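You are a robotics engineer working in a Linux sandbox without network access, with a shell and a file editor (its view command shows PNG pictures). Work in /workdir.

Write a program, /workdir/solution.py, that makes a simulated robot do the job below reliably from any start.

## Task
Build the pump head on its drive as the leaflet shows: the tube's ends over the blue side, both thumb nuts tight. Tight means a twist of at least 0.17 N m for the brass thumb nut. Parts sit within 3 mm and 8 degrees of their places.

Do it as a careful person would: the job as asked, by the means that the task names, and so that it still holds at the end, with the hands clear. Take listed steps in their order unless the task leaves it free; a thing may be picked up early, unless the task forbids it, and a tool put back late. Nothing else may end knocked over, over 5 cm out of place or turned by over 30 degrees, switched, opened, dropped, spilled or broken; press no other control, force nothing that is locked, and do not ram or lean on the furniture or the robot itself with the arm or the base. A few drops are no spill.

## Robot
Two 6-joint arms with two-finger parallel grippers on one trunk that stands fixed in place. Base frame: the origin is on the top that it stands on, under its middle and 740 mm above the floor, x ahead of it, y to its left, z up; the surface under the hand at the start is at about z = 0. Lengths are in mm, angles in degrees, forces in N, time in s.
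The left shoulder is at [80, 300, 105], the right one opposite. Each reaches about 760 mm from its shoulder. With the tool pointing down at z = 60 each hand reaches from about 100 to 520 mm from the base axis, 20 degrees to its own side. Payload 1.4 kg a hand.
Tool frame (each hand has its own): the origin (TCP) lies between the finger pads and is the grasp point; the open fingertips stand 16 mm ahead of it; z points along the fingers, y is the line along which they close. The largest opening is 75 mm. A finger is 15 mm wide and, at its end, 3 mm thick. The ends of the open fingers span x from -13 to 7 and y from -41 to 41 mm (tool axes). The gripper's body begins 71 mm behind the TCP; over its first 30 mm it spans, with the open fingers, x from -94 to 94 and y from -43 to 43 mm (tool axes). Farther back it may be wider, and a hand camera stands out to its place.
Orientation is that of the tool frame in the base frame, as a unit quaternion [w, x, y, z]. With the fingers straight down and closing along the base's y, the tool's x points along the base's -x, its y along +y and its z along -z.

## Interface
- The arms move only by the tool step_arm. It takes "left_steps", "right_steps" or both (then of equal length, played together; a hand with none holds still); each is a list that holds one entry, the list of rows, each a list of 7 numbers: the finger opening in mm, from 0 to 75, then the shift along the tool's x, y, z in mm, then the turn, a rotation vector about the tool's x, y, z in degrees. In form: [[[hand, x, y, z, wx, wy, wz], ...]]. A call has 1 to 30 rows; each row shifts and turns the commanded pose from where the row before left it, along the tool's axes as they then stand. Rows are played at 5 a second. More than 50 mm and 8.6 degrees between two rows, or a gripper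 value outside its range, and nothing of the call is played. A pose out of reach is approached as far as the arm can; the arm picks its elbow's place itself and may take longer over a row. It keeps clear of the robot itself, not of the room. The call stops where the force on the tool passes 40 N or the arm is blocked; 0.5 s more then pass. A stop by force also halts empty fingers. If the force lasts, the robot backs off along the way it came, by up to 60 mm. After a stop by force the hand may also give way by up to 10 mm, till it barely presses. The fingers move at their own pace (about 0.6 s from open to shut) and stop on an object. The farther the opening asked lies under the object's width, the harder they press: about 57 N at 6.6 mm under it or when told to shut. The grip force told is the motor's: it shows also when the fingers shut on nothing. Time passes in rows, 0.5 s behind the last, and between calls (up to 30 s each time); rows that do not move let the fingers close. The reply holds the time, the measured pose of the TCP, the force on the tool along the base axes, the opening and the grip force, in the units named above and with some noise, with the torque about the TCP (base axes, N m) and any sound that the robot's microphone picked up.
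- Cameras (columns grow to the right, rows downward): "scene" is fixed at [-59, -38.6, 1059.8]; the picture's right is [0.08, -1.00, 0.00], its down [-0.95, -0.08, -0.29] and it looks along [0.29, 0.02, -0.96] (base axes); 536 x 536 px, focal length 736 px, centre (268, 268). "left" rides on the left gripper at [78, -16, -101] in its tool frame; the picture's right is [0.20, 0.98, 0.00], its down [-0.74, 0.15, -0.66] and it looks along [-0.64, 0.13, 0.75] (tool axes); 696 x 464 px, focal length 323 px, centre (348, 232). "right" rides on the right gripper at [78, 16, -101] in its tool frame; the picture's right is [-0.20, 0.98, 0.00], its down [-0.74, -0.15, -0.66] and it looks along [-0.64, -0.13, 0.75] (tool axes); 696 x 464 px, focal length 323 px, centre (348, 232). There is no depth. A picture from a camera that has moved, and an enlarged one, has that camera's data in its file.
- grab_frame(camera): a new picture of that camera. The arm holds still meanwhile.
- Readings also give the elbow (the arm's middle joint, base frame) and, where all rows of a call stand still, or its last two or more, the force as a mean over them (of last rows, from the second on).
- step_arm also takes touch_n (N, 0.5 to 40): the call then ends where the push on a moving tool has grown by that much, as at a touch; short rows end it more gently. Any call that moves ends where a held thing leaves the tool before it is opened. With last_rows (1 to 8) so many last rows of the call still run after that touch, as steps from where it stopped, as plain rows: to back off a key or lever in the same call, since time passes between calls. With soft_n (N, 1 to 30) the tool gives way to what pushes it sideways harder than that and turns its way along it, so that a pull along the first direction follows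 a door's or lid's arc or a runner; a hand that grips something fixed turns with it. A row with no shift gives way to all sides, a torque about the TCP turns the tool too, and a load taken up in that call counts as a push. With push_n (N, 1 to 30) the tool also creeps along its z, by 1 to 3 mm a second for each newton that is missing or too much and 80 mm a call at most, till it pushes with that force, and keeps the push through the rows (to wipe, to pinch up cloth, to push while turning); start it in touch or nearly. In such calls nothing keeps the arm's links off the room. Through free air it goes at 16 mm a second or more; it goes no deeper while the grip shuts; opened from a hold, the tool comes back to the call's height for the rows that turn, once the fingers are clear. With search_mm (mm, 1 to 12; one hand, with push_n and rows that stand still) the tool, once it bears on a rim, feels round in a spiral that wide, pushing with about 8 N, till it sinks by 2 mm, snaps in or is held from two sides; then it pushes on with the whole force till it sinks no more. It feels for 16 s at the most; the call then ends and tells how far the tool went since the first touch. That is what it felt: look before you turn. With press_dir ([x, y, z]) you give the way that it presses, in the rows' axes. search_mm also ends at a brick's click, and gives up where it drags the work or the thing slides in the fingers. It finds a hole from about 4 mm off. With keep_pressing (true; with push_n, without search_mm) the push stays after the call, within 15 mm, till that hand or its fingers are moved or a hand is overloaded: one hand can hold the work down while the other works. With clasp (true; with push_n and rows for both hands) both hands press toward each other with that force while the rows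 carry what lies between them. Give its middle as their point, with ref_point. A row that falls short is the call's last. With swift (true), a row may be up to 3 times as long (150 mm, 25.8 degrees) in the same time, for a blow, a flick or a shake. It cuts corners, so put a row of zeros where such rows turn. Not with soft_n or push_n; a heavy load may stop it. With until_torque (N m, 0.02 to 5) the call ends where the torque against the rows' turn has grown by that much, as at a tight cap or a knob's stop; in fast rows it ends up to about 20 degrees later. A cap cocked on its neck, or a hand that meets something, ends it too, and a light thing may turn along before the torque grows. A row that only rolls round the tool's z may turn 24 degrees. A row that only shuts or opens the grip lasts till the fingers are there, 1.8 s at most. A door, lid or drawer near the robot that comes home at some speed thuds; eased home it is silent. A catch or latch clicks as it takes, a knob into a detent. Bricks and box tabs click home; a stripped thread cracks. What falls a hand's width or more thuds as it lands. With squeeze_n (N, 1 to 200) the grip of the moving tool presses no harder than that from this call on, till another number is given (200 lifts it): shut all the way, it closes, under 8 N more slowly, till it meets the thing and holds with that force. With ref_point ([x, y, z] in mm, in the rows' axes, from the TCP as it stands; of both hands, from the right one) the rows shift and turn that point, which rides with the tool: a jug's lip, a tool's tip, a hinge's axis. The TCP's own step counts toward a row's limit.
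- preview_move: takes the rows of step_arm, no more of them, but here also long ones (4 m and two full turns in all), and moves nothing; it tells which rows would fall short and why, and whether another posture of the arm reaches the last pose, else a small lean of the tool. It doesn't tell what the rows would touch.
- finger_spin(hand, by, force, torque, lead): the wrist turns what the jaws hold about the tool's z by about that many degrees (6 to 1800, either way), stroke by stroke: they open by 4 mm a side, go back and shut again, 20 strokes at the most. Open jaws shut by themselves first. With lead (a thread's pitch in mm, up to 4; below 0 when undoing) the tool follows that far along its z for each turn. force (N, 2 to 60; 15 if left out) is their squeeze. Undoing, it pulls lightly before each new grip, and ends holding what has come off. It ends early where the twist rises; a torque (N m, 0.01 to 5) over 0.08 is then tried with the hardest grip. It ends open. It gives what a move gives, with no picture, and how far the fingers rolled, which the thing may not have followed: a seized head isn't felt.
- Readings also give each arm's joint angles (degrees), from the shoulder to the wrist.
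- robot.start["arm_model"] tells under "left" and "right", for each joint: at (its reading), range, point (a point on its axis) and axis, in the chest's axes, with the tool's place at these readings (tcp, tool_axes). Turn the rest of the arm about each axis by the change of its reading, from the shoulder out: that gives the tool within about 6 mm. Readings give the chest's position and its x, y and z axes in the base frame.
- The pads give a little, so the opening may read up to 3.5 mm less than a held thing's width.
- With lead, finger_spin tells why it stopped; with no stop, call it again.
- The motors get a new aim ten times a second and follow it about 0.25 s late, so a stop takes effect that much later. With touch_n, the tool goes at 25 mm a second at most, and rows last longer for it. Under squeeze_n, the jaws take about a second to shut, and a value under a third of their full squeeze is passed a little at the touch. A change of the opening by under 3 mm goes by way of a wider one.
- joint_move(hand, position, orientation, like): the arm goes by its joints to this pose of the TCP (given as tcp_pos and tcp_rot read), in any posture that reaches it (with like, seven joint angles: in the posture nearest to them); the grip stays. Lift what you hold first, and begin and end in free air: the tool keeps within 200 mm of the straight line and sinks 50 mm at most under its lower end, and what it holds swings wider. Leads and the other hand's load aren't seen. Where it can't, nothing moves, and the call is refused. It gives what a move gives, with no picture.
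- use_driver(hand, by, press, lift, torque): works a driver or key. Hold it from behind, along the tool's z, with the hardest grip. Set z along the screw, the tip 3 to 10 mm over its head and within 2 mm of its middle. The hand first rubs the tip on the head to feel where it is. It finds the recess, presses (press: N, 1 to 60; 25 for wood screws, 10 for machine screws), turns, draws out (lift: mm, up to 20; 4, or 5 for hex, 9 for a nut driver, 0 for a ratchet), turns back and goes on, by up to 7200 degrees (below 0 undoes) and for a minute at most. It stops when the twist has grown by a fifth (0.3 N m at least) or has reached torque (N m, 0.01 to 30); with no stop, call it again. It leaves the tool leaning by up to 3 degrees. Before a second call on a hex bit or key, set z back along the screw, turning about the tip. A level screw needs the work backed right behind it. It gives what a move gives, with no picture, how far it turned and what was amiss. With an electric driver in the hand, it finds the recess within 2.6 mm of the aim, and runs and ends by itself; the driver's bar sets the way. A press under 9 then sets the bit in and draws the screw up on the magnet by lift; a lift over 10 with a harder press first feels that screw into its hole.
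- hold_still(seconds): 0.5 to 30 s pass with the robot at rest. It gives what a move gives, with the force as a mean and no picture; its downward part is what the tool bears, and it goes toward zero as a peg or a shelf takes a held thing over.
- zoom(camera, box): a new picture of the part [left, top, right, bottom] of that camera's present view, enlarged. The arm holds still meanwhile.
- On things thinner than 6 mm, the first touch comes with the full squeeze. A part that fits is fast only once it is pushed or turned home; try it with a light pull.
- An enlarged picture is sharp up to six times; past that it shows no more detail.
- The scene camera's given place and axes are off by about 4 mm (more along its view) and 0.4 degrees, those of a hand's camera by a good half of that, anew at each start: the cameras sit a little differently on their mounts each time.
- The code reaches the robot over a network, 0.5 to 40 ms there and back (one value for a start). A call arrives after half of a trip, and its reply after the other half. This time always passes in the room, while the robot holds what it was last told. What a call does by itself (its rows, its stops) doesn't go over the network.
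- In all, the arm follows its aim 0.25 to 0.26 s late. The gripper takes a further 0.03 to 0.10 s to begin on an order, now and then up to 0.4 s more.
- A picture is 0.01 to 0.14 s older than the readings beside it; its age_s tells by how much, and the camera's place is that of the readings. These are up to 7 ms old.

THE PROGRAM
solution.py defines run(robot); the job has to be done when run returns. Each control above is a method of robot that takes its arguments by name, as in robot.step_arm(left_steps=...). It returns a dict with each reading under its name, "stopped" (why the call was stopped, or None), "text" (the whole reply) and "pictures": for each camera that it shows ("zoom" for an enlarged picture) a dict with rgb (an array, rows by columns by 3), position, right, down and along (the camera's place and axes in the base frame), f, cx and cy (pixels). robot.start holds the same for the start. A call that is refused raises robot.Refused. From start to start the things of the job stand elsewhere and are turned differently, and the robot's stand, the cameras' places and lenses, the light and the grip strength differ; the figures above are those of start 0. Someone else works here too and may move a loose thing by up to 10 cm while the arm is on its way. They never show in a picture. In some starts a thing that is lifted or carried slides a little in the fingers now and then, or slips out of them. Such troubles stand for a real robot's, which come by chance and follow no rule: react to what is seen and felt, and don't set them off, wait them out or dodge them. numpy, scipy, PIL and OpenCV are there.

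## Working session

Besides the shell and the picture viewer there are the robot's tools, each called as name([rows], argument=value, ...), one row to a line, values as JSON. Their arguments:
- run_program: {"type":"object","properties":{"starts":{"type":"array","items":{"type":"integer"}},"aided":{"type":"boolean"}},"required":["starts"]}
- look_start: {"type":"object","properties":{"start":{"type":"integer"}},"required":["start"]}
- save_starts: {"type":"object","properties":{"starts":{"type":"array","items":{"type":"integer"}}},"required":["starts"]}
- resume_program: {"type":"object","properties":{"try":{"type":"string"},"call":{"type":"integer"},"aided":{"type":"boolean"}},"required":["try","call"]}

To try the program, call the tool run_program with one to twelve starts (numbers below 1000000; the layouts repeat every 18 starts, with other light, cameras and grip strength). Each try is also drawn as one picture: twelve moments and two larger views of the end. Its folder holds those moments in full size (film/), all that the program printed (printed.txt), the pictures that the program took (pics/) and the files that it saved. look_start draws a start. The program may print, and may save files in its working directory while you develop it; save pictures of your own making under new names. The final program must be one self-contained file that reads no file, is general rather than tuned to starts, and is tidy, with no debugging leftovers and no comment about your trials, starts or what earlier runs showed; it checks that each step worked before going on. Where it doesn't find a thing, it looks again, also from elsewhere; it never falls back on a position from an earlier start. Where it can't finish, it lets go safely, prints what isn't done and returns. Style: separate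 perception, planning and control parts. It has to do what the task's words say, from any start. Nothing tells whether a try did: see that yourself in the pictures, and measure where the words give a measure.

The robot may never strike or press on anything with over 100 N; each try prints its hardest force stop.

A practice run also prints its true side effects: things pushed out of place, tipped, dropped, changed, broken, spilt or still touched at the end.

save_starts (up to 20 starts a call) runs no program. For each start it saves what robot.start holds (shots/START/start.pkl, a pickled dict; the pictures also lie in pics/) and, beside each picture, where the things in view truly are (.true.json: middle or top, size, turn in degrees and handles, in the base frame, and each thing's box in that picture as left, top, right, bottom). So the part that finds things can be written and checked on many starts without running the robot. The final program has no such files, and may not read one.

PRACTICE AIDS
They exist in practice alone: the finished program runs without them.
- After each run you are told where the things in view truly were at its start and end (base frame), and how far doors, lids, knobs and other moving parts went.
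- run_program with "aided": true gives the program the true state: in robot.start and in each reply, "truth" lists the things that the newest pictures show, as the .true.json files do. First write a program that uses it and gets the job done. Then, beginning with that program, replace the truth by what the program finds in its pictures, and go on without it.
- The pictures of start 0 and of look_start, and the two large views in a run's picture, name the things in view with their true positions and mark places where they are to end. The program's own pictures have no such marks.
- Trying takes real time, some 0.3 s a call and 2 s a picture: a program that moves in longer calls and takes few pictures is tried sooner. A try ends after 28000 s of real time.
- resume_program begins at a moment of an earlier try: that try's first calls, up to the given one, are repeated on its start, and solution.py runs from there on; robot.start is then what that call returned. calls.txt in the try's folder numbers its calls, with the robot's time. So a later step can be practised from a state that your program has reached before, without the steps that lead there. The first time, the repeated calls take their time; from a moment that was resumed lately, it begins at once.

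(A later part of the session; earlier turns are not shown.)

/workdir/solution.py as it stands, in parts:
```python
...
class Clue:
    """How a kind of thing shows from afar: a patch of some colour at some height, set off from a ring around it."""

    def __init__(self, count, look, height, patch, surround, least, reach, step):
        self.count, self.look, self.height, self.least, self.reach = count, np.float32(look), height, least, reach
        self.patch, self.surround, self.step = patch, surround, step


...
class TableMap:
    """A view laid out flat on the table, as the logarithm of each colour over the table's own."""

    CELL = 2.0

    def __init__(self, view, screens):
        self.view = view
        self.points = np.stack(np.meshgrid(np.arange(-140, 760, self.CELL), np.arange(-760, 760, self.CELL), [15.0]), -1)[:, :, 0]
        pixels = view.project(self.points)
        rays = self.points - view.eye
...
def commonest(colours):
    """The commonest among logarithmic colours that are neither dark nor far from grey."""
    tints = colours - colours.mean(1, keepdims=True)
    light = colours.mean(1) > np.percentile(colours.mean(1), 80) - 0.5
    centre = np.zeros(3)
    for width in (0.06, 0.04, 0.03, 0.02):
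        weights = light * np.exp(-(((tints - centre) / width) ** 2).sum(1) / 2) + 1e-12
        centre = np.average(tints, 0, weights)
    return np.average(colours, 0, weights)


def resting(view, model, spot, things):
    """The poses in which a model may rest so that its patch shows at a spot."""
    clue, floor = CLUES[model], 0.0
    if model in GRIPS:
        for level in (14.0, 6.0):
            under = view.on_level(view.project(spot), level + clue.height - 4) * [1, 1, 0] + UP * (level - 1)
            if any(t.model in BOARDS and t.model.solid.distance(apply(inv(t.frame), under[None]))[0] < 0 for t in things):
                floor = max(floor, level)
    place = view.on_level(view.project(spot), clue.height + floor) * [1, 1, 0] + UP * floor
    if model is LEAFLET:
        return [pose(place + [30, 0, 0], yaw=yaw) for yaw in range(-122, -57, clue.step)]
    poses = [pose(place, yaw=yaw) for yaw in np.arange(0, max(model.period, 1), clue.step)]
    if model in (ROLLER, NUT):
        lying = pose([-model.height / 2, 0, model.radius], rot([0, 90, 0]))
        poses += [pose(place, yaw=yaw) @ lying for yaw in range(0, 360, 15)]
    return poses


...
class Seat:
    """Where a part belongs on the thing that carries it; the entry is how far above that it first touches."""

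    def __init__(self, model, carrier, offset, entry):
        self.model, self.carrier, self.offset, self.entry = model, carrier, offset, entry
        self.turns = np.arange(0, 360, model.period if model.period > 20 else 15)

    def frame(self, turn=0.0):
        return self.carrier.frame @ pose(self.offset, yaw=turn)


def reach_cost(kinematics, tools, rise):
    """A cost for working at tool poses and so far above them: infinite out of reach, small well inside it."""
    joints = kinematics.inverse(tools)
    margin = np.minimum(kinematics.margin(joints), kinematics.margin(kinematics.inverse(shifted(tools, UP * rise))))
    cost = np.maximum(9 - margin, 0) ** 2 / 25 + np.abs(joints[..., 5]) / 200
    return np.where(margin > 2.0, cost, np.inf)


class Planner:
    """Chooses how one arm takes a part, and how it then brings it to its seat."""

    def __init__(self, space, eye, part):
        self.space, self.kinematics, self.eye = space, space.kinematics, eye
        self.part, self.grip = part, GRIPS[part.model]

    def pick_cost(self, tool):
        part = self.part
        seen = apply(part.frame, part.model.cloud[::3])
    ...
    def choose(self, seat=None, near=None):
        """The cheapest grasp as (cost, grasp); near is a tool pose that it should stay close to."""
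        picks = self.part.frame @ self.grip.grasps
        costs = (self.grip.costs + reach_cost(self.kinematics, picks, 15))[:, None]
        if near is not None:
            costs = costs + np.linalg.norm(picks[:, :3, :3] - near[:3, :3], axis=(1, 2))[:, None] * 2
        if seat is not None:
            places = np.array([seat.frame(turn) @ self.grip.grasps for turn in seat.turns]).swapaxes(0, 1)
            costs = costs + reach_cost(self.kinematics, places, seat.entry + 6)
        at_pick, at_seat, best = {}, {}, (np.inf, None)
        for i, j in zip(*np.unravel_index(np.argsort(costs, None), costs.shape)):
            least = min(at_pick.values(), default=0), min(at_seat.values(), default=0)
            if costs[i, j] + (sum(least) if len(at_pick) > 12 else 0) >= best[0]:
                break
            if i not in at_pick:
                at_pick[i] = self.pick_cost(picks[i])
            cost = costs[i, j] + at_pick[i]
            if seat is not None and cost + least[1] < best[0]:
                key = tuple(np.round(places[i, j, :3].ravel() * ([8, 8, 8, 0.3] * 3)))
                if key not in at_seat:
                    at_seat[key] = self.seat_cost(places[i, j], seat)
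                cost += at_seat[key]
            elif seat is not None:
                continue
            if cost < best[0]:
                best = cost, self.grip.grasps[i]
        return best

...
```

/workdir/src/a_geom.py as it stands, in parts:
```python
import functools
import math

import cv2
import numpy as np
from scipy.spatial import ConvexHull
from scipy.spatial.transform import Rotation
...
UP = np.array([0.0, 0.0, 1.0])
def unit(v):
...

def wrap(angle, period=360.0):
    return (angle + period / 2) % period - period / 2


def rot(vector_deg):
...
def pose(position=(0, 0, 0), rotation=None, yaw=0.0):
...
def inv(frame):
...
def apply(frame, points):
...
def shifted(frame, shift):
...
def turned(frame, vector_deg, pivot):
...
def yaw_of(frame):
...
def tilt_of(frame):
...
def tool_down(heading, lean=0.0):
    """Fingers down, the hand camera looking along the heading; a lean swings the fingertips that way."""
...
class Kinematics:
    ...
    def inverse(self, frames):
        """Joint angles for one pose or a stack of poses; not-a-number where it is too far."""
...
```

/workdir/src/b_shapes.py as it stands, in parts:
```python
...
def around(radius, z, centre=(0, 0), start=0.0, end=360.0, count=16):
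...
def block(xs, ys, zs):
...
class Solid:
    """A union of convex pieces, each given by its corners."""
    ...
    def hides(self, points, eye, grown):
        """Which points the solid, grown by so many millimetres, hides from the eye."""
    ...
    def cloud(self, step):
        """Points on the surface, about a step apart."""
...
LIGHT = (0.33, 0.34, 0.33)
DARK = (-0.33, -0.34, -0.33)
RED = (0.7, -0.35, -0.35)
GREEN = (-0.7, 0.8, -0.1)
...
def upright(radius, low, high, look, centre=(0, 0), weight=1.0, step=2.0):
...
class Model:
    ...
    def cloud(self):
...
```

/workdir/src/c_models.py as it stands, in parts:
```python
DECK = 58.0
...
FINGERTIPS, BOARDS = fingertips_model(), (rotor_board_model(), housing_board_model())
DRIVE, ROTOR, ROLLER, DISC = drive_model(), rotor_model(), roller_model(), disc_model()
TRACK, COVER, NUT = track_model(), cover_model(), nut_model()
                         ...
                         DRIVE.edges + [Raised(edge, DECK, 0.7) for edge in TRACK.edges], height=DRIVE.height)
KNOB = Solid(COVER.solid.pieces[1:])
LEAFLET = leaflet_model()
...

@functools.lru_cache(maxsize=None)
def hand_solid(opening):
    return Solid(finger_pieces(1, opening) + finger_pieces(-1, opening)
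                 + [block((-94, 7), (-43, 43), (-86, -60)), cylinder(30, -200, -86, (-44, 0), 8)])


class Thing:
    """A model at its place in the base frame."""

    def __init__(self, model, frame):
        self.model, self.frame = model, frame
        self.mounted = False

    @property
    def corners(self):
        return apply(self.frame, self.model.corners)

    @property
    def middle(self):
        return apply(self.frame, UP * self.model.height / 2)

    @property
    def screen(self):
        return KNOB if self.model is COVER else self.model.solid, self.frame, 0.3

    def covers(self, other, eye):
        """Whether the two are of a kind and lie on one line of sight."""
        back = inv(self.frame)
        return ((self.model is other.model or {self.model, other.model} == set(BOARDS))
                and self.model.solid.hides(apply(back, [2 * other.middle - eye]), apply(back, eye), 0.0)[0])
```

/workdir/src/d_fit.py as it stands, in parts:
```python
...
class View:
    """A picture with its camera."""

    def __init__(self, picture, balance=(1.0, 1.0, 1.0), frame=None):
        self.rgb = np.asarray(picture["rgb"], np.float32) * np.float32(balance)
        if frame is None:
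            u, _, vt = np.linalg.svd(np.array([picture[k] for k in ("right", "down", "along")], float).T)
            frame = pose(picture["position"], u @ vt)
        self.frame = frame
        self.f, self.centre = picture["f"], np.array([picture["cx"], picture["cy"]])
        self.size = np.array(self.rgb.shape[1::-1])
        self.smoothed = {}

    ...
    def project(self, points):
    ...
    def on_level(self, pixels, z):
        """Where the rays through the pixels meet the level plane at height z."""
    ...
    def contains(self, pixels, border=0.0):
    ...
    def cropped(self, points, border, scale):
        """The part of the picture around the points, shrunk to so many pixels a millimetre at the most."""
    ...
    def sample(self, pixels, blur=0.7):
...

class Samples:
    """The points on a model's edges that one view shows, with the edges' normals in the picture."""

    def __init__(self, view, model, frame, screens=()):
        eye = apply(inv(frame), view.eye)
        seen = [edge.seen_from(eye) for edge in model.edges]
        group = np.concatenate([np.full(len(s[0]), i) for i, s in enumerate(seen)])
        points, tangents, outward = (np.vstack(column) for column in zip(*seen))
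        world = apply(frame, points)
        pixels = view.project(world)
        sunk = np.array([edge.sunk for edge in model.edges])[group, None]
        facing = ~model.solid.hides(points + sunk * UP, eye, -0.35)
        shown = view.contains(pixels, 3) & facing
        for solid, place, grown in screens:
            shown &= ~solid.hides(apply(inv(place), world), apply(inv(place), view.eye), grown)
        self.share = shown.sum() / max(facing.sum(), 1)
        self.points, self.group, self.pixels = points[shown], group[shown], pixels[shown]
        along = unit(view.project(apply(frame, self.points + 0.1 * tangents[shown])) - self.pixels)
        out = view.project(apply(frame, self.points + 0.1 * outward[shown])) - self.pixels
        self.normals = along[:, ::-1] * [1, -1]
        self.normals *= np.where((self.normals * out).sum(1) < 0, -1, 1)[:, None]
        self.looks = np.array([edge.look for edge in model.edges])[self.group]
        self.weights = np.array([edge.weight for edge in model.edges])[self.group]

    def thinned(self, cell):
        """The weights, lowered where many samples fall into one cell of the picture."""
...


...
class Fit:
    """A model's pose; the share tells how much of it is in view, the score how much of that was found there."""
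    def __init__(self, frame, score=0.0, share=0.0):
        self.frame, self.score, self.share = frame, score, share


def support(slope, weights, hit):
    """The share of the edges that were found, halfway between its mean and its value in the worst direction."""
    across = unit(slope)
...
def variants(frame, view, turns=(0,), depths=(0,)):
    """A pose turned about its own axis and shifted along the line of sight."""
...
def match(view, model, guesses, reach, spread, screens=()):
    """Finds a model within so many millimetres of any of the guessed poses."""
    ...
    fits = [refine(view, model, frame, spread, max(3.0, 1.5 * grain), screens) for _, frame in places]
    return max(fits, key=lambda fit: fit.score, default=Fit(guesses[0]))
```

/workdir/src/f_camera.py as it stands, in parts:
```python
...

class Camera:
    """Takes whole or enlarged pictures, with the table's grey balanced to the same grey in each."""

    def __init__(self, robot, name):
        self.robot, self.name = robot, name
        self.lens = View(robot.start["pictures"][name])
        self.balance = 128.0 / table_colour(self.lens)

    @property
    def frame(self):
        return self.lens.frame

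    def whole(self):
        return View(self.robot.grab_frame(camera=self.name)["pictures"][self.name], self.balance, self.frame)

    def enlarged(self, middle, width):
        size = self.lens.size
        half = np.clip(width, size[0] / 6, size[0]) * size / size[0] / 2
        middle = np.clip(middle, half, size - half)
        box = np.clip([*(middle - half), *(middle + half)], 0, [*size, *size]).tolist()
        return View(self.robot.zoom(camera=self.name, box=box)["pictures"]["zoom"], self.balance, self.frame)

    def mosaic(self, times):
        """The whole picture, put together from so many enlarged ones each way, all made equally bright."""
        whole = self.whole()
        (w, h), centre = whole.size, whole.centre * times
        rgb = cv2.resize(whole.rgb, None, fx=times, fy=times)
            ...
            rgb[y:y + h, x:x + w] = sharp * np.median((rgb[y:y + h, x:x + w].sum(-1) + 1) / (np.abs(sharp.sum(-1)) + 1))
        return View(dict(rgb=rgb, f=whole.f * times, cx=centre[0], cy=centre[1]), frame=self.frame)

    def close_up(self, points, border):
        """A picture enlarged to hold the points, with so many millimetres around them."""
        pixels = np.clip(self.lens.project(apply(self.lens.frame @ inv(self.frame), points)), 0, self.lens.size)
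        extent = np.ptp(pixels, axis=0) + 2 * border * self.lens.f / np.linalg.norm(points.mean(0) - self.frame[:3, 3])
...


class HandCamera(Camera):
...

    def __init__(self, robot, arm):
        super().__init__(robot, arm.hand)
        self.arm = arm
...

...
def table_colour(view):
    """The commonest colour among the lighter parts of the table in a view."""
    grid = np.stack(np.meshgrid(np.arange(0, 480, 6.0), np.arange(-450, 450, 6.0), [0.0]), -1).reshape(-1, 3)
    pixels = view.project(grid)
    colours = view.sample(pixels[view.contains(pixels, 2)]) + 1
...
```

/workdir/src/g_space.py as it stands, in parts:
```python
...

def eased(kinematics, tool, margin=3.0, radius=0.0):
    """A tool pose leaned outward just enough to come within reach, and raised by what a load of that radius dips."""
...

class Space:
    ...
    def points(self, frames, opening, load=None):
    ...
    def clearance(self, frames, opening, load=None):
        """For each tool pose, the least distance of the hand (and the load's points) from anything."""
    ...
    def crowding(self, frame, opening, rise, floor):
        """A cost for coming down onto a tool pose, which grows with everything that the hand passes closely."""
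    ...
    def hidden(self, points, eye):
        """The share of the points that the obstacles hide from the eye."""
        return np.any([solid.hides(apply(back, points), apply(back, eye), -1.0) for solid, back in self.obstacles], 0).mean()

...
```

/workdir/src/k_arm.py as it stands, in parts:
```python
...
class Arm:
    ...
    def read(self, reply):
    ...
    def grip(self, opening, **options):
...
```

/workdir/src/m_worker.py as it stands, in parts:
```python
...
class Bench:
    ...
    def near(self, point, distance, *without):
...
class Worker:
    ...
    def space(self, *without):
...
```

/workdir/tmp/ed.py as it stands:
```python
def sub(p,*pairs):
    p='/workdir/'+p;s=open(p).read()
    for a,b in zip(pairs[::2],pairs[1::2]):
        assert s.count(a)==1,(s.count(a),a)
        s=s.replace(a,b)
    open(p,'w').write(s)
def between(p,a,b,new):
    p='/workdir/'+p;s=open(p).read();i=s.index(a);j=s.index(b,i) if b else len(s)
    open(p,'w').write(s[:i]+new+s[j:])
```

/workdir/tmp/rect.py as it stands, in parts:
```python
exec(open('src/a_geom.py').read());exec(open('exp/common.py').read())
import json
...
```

View /workdir/tmp/a.png

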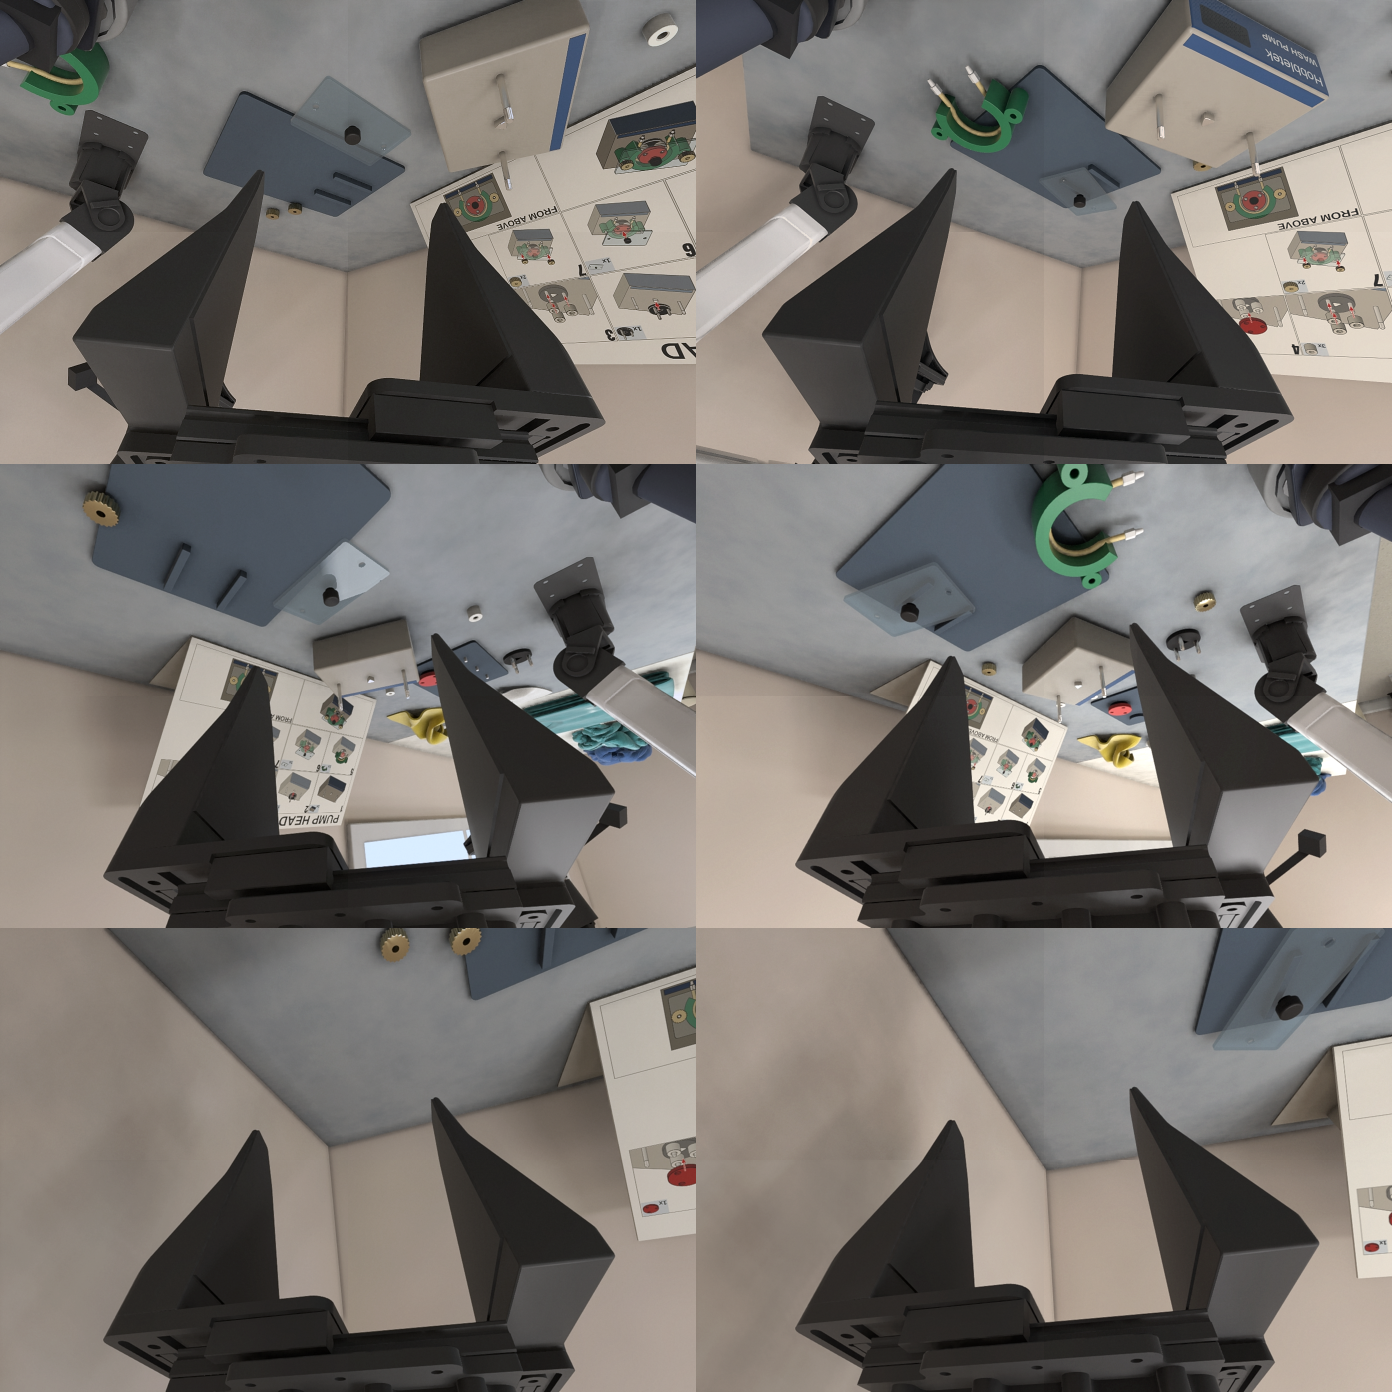

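```bash
cd /workdir
cat > src/e_find.py <<'E'


# ---------------------------------------------------------------- perception: finding things on the table

class Clue:
    """How a kind of thing shows from afar: a patch of some colour at some height, set off from a ring around it.

    A fit is sought within reach of the patch, in turns a step apart, and is believed if it scores over sure.
    """

    def __init__(self, count, look, height, patch, surround, least, reach, step, sure):
        self.count, self.look, self.height, self.patch, self.surround = count, np.float32(look), height, patch, surround
        self.least, self.reach, self.step, self.sure = least, reach, step, sure


CLUES = {DRIVE: Clue(1, (1.1, 0.2, -1.0), DECK, (0, 50), (95, 115), 0.05, 30, 4, 0.65),
         BOARDS[1]: Clue(1, (-1.0, -0.3, 0.8), 6, (0, 95), None, 0.1, 60, 3, 0.72),
         BOARDS[0]: Clue(1, (-1.0, -0.3, 0.8), 6, (0, 75), None, 0.1, 60, 3, 0.7),
         TRACK: Clue(1, GREEN, 30, (25, 50), (70, 90), 0.05, 25, 6, 0.6),
         DISC: Clue(1, RED, 16, (0, 22), (34, 44), 0.15, 12, 15, 0.6),
         NUT: Clue(2, (0.3, 0.7, -1.0), 14, (0, 11), (18, 28), 0.14, 8, 9, 0.79),
         ROLLER: Clue(3, LIGHT, 16, (3.5, 9), (12, 22), 0.14, 7, 20, 0.79),
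         ROTOR: Clue(1, (0, -0.2, -0.8), 10, (0, 22), (32, 42), 0.15, 14, 12, 0.66),
         COVER: Clue(1, DARK, 24, (0, 8), (17, 25), 0.25, 10, 4, 0.62)}


def table_grid(xs, ys, cell, z):
    return np.stack(np.meshgrid(np.arange(*xs, cell), np.arange(*ys, cell), [z]), -1)[:, :, 0]


def in_sight(view, points, border=2.0):
    """Which points a view shows steeply enough to tell where they are."""
    rays = points - view.eye
    return view.contains(view.project(points), border) & ((rays ** 2).sum(-1) * math.radians(view.doubt) < -45 * rays[..., 2])


def commonest(colours):
    """The commonest among logarithmic colours that are neither dark nor far from grey."""
    tints = colours - colours.mean(1, keepdims=True)
    light = colours.mean(1) > np.percentile(colours.mean(1), 80) - 0.5
    centre = np.zeros(3)
    for width in (0.06, 0.04, 0.03, 0.02):
        weights = light * np.exp(-(((tints - centre) / width) ** 2).sum(1) / 2) + 1e-12
        centre = np.average(tints, 0, weights)
    return np.average(colours, 0, weights)


class TableMap:
    """A view laid out flat on the table, as the logarithm of each colour over the table's own."""

    CELL = 2.0

    def __init__(self, view, screens):
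        self.view = view
        self.points = table_grid((-140, 700), (-690, 690), self.CELL, 15.0)
        self.shown = in_sight(view, self.points)
        for screen in screens:
            self.blank(screen)
        self.colours = np.log(view.sample(view.project(self.points), 1.0).clip(0) + 12)
        if self.shown[::3, ::3].any():
            self.colours -= commonest(self.colours[::3, ::3][self.shown[::3, ::3]])

    def blank(self, screen):
        """Leaves out what a screen hides."""
        coarse = self.points[1::3, 1::3]
        hidden = screened(coarse.reshape(-1, 3), self.view.eye, [screen], 3.0).reshape(coarse.shape[:2])
        self.shown &= ~hidden.repeat(3, 0).repeat(3, 1)

    def mean_over(self, values, radii, sector=(0, 360)):
        """The mean of the shown values over a part of a ring around each cell, and the share of it that is shown."""
        n = int(radii[1] / self.CELL) + 1
        x, y = np.mgrid[-n:n + 1, -n:n + 1] * self.CELL
        kernel = np.float32((np.hypot(x, y) >= radii[0]) & (np.hypot(x, y) < radii[1])
                            & ((np.degrees(np.arctan2(y, x)) - sector[0]) % 360 < sector[1]))
        total, share = (cv2.filter2D(np.float32(v * self.shown), -1, kernel / kernel.sum()) for v in (values, 1))
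        return total / np.maximum(share, 0.05), share

    def spots(self, clue):
        """Places that answer to a clue, the best first."""
        values = self.colours @ clue.look
        answer, share = self.mean_over(values, clue.patch)
        if clue.surround:
            sides = np.sort([self.mean_over(values, clue.surround, (start, 45))[0] for start in range(0, 360, 45)], 0)
            answer = answer - sides[-2]
        answer = answer * np.clip(share * 2.5 - 1, 0, 1)
        size = int(clue.patch[1] / self.CELL) | 1
        peaks = (answer == cv2.dilate(answer, np.ones((size, size)))) & (answer > clue.least)
        return self.view.on_level(self.view.project(self.points[peaks][np.argsort(-answer[peaks])]), clue.height)

    def clutter(self):
        """Points on whatever is not bare table."""
        grey = self.colours.mean(-1)
        odd = self.shown & ((np.ptp(self.colours, axis=-1) > 0.16) | (grey > 0.28))
        return self.points[::4, ::4][cv2.erode(np.uint8(odd), np.ones((5, 5)))[::4, ::4] > 0]


def resting(view, model, spot, things):
    """The poses in which a model may rest so that its patch shows at a spot."""
    clue, floor = CLUES[model], 0.0
    for level in (6.0, 14.0) if model in PARTS else ():
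        under = view.on_level(view.project(spot), level + clue.height - 4) * [1, 1, 0] + UP * (level - 1)
        if any(thing.model in BOARDS and thing.distance(under) < 0 for thing in things):
            floor = level
    place = view.on_level(view.project(spot), clue.height + floor) * [1, 1, 0] + UP * floor
    poses = [pose(place, yaw=yaw) for yaw in np.arange(0, max(model.period, 1), clue.step)]
    if model in (ROLLER, NUT):
        lying = pose([-model.height / 2, 0, model.radius], rot([0, 90, 0]))
        poses += [pose(place, yaw=yaw) @ lying for yaw in range(0, 360, 15)]
    return poses


def examine(view, model, poses, reach, screens):
    """Fits a model that rests near one of the poses; what is hidden of it counts against the fit."""
    places = np.array([frame[:3, 3] for frame in poses])
    crop = view.cropped(np.vstack([places, places + UP * model.height]), model.radius * 1.3 + reach + 10,
                        25 / model.radius ** 0.7)
    tilt = 5.0 if model in PARTS else view.doubt
    spread = [6, 6, 2 + 2 * view.doubt, tilt, tilt, 8]
    fit = match(crop, model, poses, reach, spread, screens)
    if reach > 20:
        level = pose(view.on_level(view.project(fit.frame[:3, 3]), poses[0][2, 3]), yaw=yaw_of(fit.frame))
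        fit = max(fit, match(crop, model, variants(level, view, (-3, 0, 3)), reach / 3, spread, screens))
    return Fit(fit.frame, fit.score * min(fit.share / 0.6, 1), fit.share)


def find_leaflet(view, screens):
    """The leaflet stands somewhere on the far side of the table and faces the robot."""
    poses = [pose([x, y, 0], yaw=yaw) for x in range(500, 720, 50) for y in range(-350, 351, 50) for yaw in range(-114, -65, 4)]
    fit = examine(view, LEAFLET, poses, 45, screens)
    return [Thing(LEAFLET, fit.frame)] if fit.score > 0.7 else []


def scan(view, known, screens, shunned=()):
    """Finds in a view the things that are not among the known ones, nor where a shunned one is."""
    things = known + ([] if any(thing.model is LEAFLET for thing in known) else find_leaflet(view, screens))
    screens = screens + [thing.screen for thing in things if thing.model not in BOARDS]
    table = TableMap(view, screens)
    for model, clue in CLUES.items():
        missing = clue.count - sum(thing.model is model for thing in things)
        spots = table.spots(clue)[:missing + (7 if clue.surround else 2)] if missing > 0 else []
        fits = [examine(view, model, resting(view, model, spot, things), clue.reach, screens) for spot in spots]
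        for fit in sorted(fits, reverse=True):
            thing = Thing(model, fit.frame)
            if missing and fit.score > clue.sure and not any(thing.may_be(other, view) for other in [*things, *shunned]):
                missing -= 1
                things.append(thing)
                if model not in BOARDS:
                    screens.append(thing.screen)
                    table.blank(thing.screen)
    return things[len(known):]
E
cat > tmp/t.py <<'E'
exec(open('/workdir/tmp/ed.py').read())
between('src/c_models.py','class Thing:',None,'''class Thing:
    """A model at its place in the base frame."""

    def __init__(self, model, frame):
        self.model, self.frame = model, frame
        self.mounted = False

    @property
    def corners(self):
        return apply(self.frame, self.model.corners)

    @property
    def middle(self):
        return apply(self.frame, UP * self.model.height / 2)

    @property
    def lying(self):
        return tilt_of(self.frame) > 45

    @property
    def screen(self):
        return KNOB if self.model is COVER else self.model.solid, self.frame, 0.3

    def distance(self, point, reach=40.0):
        return self.model.solid.distance(apply(inv(self.frame), [point]), reach)[0]

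    def may_be(self, other, view):
        """Whether the two are alike and lie on nearly one line of sight."""
        alike = self.model is other.model or {self.model, other.model} == set(BOARDS)
        aside = np.linalg.norm(np.cross(other.middle - self.middle, unit(self.middle - view.eye)))
        return alike and aside < min(self.model.radius, 60) + 8 * view.doubt
''')
sub('src/c_models.py','KNOB = Solid','PARTS = (ROTOR, ROLLER, DISC, TRACK, COVER, NUT)\nKNOB = Solid')
sub('src/d_fit.py','''    """A picture with its camera."""

    def __init__(self, picture, balance=(1.0, 1.0, 1.0), frame=None):''','''    """A picture with its camera, whose axes may be off by the doubt, in degrees."""

    def __init__(self, picture, balance=(1.0, 1.0, 1.0), frame=None, doubt=0.5):''',
'''        self.frame = frame
        self.f,''','''        self.frame, self.doubt = frame, doubt
        self.f,''',
'''class Samples:''','''def screened(points, eye, screens, extra=0.0):
    """Which points are hidden from the eye; a screen is a solid, its pose, and by how much it is taken larger."""
    hidden = np.zeros(len(points), bool)
    for solid, place, grown in screens:
        hidden |= solid.hides(apply(inv(place), points), apply(inv(place), eye), grown + extra)
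    return hidden


class Samples:''','''        shown = view.contains(pixels, 3) & facing
        for solid, place, grown in screens:
            shown &= ~solid.hides(apply(inv(place), world), apply(inv(place), view.eye), grown)
''','''        shown = view.contains(pixels, 3) & facing & ~screened(world, view.eye, screens)
''','''        self.frame, self.score, self.share = frame, score, share
''','''        self.frame, self.score, self.share = frame, score, share

    def __lt__(self, other):
        return self.score < other.score
''','max(fits, key=lambda fit: fit.score, default=Fit(guesses[0]))','max(fits, default=Fit(guesses[0]))')
between('src/f_camera.py','class Camera:','    def enlarged','''class Camera:
    """Takes whole or enlarged pictures, with the table's grey balanced to the same grey in each."""

    DOUBT, TILES = 0.5, 3

    def __init__(self, robot, name):
        self.robot, self.name = robot, name
        self.lens = View(robot.start["pictures"][name], doubt=self.DOUBT)
        self.balance = 128.0 / table_colour(self.lens)

    @property
    def frame(self):
        return self.lens.frame

    def lens_at(self, frame):
        """A view that tells where points would show with the camera at that pose."""
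        view = copy.copy(self.lens)
        view.frame = frame
        return view

    def whole(self):
        return View(self.robot.grab_frame(camera=self.name)["pictures"][self.name], self.balance, self.frame, self.DOUBT)

''')
sub('src/f_camera.py','["zoom"], self.balance, self.frame)','["zoom"], self.balance, self.frame, self.DOUBT)',
'''    def mosaic(self, times):
        """The whole picture, put together from so many enlarged ones each way, all made equally bright."""
        whole = self.whole()
''','''    def mosaic(self):
        """The whole picture, put together from enlarged ones that are all made equally bright."""
        whole, times = self.whole(), self.TILES
''','cy=centre[1]), frame=self.frame)','cy=centre[1]), frame=self.frame, doubt=self.DOUBT)',
'self.lens.project(apply(self.lens.frame @ inv(self.frame), points))','self.lens_at(self.frame).project(points)',
'''    def __init__(self, robot, arm):''','''    DOUBT, TILES = 2.5, 2

    def __init__(self, robot, arm):''',
'''grid = np.stack(np.meshgrid(np.arange(0, 480, 6.0), np.arange(-450, 450, 6.0), [0.0]), -1).reshape(-1, 3)
    pixels = view.project(grid)''','''pixels = view.project(table_grid((0, 480), (-450, 450), 6.0, 0.0))''')
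sub('src/a_geom.py','import functools','import copy\nimport functools')
sub('src/g_space.py','''        return np.any([solid.hides(apply(back, points), apply(back, eye), -1.0) for solid, back in self.obstacles], 0).mean()''',
'''        return screened(points, eye, [(solid, inv(back), -1.0) for solid, back in self.obstacles]).mean()

    def room(self, points, reach):
        """How far each point is from the nearest obstacle."""
        return np.min([solid.distance(apply(back, points), reach) for solid, back in self.obstacles], 0)''',
'''def eased(''','''@functools.lru_cache(maxsize=None)
def fence(low, high):
    """Walls that keep the hands between two values of y."""
    return Solid([block((-600, 1200), ys, (0, 900)) for ys in ((low - 500, low), (high, high + 500))])


def eased(''')
E
python3 tmp/t.py
cat > src/h_plan.py <<'E'


# ---------------------------------------------------------------- planning: grasps and seats

class Grip:
    """How a kind of part is held: its width between the fingers, and tool poses in its frame, each with a cost.

    A part with a drop is let go that far over its seat, where the fingers would otherwise meet something.
    """

    def __init__(self, width, grasps, costs, drop=0.0):
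        self.width, self.grasps, self.costs, self.drop = width, np.array(grasps), np.array(costs), drop
        self.opening, self.let_go = min(width + 14, 75.0), width + 8


ALL_ROUND = [((0, 0), heading) for heading in range(0, 360, 10)]
TRACK_WALL = [(around(38.5, 0, start=angle, end=angle, count=1)[0, :2], angle + side)
              for angle in range(40, 141, 10) for side in (-90, 90)]


def grip_from_above(width, tips, spots=ALL_ROUND, lean_cost=0.1, drop=0.0):
    """Grasps at spots, each a place and a heading, with the fingertips so high on the part."""
    grasps, costs = [], []
    for (place, heading), lean in itertools.product(spots, (0, 5, -5, 10, -10, 15, 20, 25, 30)):
        turn = tool_down(heading, lean)
        dip = min((turn @ [x, 0, 4])[2] for x in (-4.5, 7))
        grasps.append(pose(np.array([*place, tips - dip]) - turn @ [0, 0, 12], turn))
        costs.append(lean_cost * abs(lean))
    return Grip(width, grasps, costs, drop)


def grip_lying(width, height):
    """Grasps across a round part that lies with its x down, leaning toward its top as far as the table allows."""
    turns = [tool_down(0, 65), tool_down(0, 70), tool_down(180, -55), tool_down(180, -62)]
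    return Grip(width, [pose(UP * height - turn @ [1, 0, 12], turn) for turn in turns], [0, 1, 0, 1])


GRIPS = {ROTOR: grip_from_above(50, 1.5), ROLLER: grip_from_above(19, 4.0), DISC: grip_from_above(50, 1.2),
         TRACK: grip_from_above(12, 25.0, TRACK_WALL, drop=8.0), COVER: grip_from_above(20, 10.0),
         NUT: grip_from_above(24.5, 4.5, lean_cost=0.2)}
LYING_GRIPS = {ROLLER: grip_lying(19, 8.0), NUT: grip_lying(24.5, 9.5)}
TWIST = grip_from_above(24.5, 6.0, ALL_ROUND[:1], lean_cost=0.2)


def grip_for(part):
    return LYING_GRIPS[part.model] if part.lying and part.model in LYING_GRIPS else GRIPS[part.model]


def reach_cost(kinematics, tools, rise):
    """A cost for working at tool poses and so far above them: infinite out of reach, small well inside it."""
    joints = kinematics.inverse(tools)
    margin = np.minimum(kinematics.margin(joints), kinematics.margin(kinematics.inverse(shifted(tools, UP * rise))))
    cost = np.maximum(9 - margin, 0) ** 2 / 25 + np.abs(joints[..., 5]) / 200
    return np.where(margin > 2.0, cost, np.inf)


class Seat:
    """Where a part belongs on the thing that carries it; the entry is how far above that it first touches."""

    def __init__(self, model, carrier, offset, entry):
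        self.model, self.carrier, self.offset, self.entry = model, carrier, offset, entry
        self.turns = np.arange(0, 360, model.period or 15)

    def frame(self, turn=0.0):
        return self.carrier.frame @ pose(self.offset, yaw=turn)

    def tools(self, grasps):
        """The tool's pose for each of the grasps and each of the seat's turns."""
        return np.array([self.frame(turn) @ grasps for turn in self.turns]).swapaxes(0, 1)

    def costs(self, kinematics, tools):
        return reach_cost(kinematics, tools, self.entry + 6)

    def holds(self, frame):
        """Whether a part at that pose sits in the seat."""
        place = inv(self.frame()) @ frame
        turned_by = abs(wrap(yaw_of(place), self.model.period)) if self.model.period > 20 else 0
        return np.hypot(*place[:2, 3]) < 2.5 and place[2, 3] < 2.2 and tilt_of(place) < 5 and turned_by < 8


class Thread(Seat):
    """A nut's seat. Its turns run clockwise, and a turn is the better the longer a stroke can go on from it."""

    STEP, STROKE = 7.5, 20

    def __init__(self, carrier, stud):
        super().__init__(NUT, carrier, (*stud, DECK + 39), 7)
        self.turns = np.arange(0, -360, -self.STEP)

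    def costs(self, kinematics, tools):
        costs = super().costs(kinematics, tools)
        ahead = np.array([np.roll(costs, -i, 1) for i in range(self.STROKE + 1)])
        within = np.logical_and.accumulate(ahead < np.inf)
        steps = within.sum(0) - 1
        strain = np.where(within, ahead, 0).sum(0) / np.maximum(steps, 1)
        return np.where(steps >= 6, costs + strain + 120 / np.maximum(steps, 1) - 120 / self.STROKE, np.inf)


class Spot(Seat):
    """A free place on the table. A part that is held at too steep a lean is left there to tip upright."""

    def __init__(self, model, place):
        super().__init__(model, Thing(None, pose(place)), (0, 0, 0), 10)
        self.turns = np.arange(0, 360, 15)

    def tools(self, grasps):
        middle, limited = UP * self.model.height / 2, []
        for grasp in grasps:
            lean = math.degrees(math.atan2(-grasp[2, 0], -grasp[2, 2]))
            excess = lean - np.clip(lean, -25, 36)
            dip = self.model.radius * abs(math.sin(math.radians(excess))) - middle[2] * (1 - math.cos(math.radians(excess)))
            limited.append(shifted(turned(grasp, grasp[:3, 1] * excess, middle), UP * dip))
        return super().tools(np.array(limited))


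class Planner:
    """Chooses how one arm takes a part, and how it then brings it to its seat."""

    def __init__(self, space, eye, part, grip):
        self.space, self.kinematics, self.eye = space, space.kinematics, eye
        self.part, self.grip = part, grip

    def pick_cost(self, tool):
        part = self.part
        seen = apply(part.frame, part.model.cloud[::3])
        hidden = self.space.hidden(seen, apply(shifted(tool, UP * 30), self.eye))
        return self.space.crowding(tool, self.grip.opening, 40, part.corners[:, 2].min()) + 12 * hidden

    def seat_cost(self, tool, seat):
        return self.space.crowding(shifted(tool, UP * self.grip.drop), self.grip.let_go, max(seat.entry + 8, 20), 0.0)

    def choose(self, seat, near=None):
        """The cheapest grasp as (cost, grasp); near is a tool pose that it should stay close to."""
        picks, places = self.part.frame @ self.grip.grasps, seat.tools(self.grip.grasps)
        costs = (self.grip.costs + reach_cost(self.kinematics, picks, 15))[:, None] + seat.costs(self.kinematics, places)
        if near is not None:
            costs += np.linalg.norm(picks[:, :3, :3] - near[:3, :3], axis=(1, 2))[:, None] * 2
        at_pick, at_seat, best = {}, {}, (np.inf, None)
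        for i, j in zip(*np.unravel_index(np.argsort(costs, None), costs.shape)):
            least = min(at_pick.values(), default=0), min(at_seat.values(), default=0)
            if costs[i, j] + (sum(least) if len(at_pick) > 12 else 0) >= best[0]:
                break
            if i not in at_pick:
                at_pick[i] = self.pick_cost(picks[i])
            if costs[i, j] + at_pick[i] + least[1] < best[0]:
                key = tuple(np.round(places[i, j, :3].ravel() * ([8, 8, 8, 0.3] * 3)))
                if key not in at_seat:
                    at_seat[key] = self.seat_cost(places[i, j], seat)
                best = min(best, (costs[i, j] + at_pick[i] + at_seat[key], self.grip.grasps[i]), key=first)
        return best

    def turn_for(self, seat, grasp):
        """The number of the best of the seat's turns for a grasp, with its cost."""
        tools = seat.tools(grasp[None])
        costs = [cost + self.seat_cost(tool, seat) if cost < np.inf else cost
                 for tool, cost in zip(tools[0], seat.costs(self.kinematics, tools)[0])]
        return int(np.argmin(costs)), min(costs)

    def onward_costs(self, spot, seat):
        """For each turn in which the part may be left on a spot, a cost for reaching it there and then its seat."""
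        grasps = self.grip.grasps
        later = self.grip.costs + seat.costs(self.kinematics, seat.tools(grasps)).min(1)
        return (reach_cost(self.kinematics, spot.tools(grasps), 15) + later[:, None]).min(0)

    def stroke(self, thread, start):
        """Tool poses from a start clockwise round a stud, as far as the arm reaches and the hand is free."""
        tools = np.array([turned(start, UP * turn, thread.frame()[:3, 3]) for turn in thread.turns[:thread.STROKE + 1]])
        free = self.kinematics.margin(self.kinematics.inverse(tools)) > 1.0
        free &= self.space.clearance(shifted(tools, UP * 5), self.grip.opening) > 2.0
        return tools[:max(np.logical_and.accumulate(free).sum(), 3)]

    def twisting_grasp(self, thread):
        """The tool's pose on a nut that is home, from which the best stroke begins, with its cost."""
        options = [(*self.turn_for(thread, grasp), cost, grasp) for grasp, cost in zip(TWIST.grasps, TWIST.costs)]
        turn, cost, extra, grasp = min(options, key=lambda option: option[1] + option[2])
        return cost + extra, pose(self.part.frame[:3, 3] * 0, yaw=thread.turns[turn]) @ grasp


def free_spots(space, model, bases, clutter, count=3):
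    """Places on the table with room for a part, handy for the arms that stand at the bases, the best first."""
    grid = table_grid((20, 480), (-420, 421), 15.0, 3.0).reshape(-1, 3)
    room = space.room(grid, model.radius + 60)
    if len(clutter):
        room = np.minimum(room, KDTree(clutter[:, :2]).query(grid[:, :2])[0])
    merit = np.where(room > model.radius + 4, np.minimum(room - model.radius, 45), -np.inf) - np.abs(grid[:, 1]) / 20
    for base in bases:
        merit -= 10 * ((np.linalg.norm(grid[:, :2] - base, axis=1) - 300) / 110) ** 4
    spots = []
    while len(spots) < count and merit.max() > -np.inf:
        place = grid[merit.argmax()]
        spots.append(Spot(model, place * [1, 1, 0]))
        merit[np.linalg.norm(grid - place, axis=1) < 70] = -np.inf
    return spots


# ---------------------------------------------------------------- planning: where to look

LOOKOUTS = [np.array([swing, *shape, 90.0, roll]) for swing in (-10, 15, 40, 65, 90)
            for shape in ((0, 95, 85), (20, 68, 85)) for roll in (-105, -55, 0, 55, 105)]


class Search:
    """Keeps count of how likely each part of the table is to hold what is missing."""

    def __init__(self, hints):
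        self.points = table_grid((-20, 540), (-560, 561), 20.0, 15.0).reshape(-1, 3)
        self.chance = 1.0 + sum((300 * np.exp(-((self.points - hint)[:, :2] ** 2).sum(1) / 2 / 80 ** 2) for hint in hints),
                                np.zeros(len(self.points)))
        self.looks = []

    def sight(self, view, screens):
        """Which points a view shows well, and from another side than the earlier looks did."""
        shown = in_sight(view, self.points, 0.1 * view.f) & ~screened(self.points, view.eye, screens, 18.0)
        for frame, seen in self.looks:
            if np.abs(frame - view.frame).max() < 30:
                shown &= ~seen
        return shown

    def gain(self, view, screens):
        return self.chance[self.sight(view, screens)].sum()

    def note(self, view, screens):
        seen = self.sight(view, screens)
        self.looks.append((view.frame, seen))
        self.chance[seen] *= 0.15
E
cat > tmp/t.py <<'E'
exec(open('/workdir/tmp/ed.py').read())
sub('src/h_plan.py','pose(self.part.frame[:3, 3] * 0, yaw=thread.turns[turn]) @ grasp','pose(yaw=thread.turns[turn]) @ grasp',
'"""The tool\'s pose on a nut that is home, from which the best stroke begins, with its cost."""','"""The tool\'s pose in a thread\'s frame from which the best stroke begins, as (cost, grasp)."""')
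sub('src/a_geom.py','import functools\n','import functools\nimport itertools\n','import ConvexHull','import ConvexHull, KDTree','def wrap(','def first(items):\n    return items[0]\n\n\ndef wrap(')
E
python3 tmp/t.py
```

```text
(no output)
```

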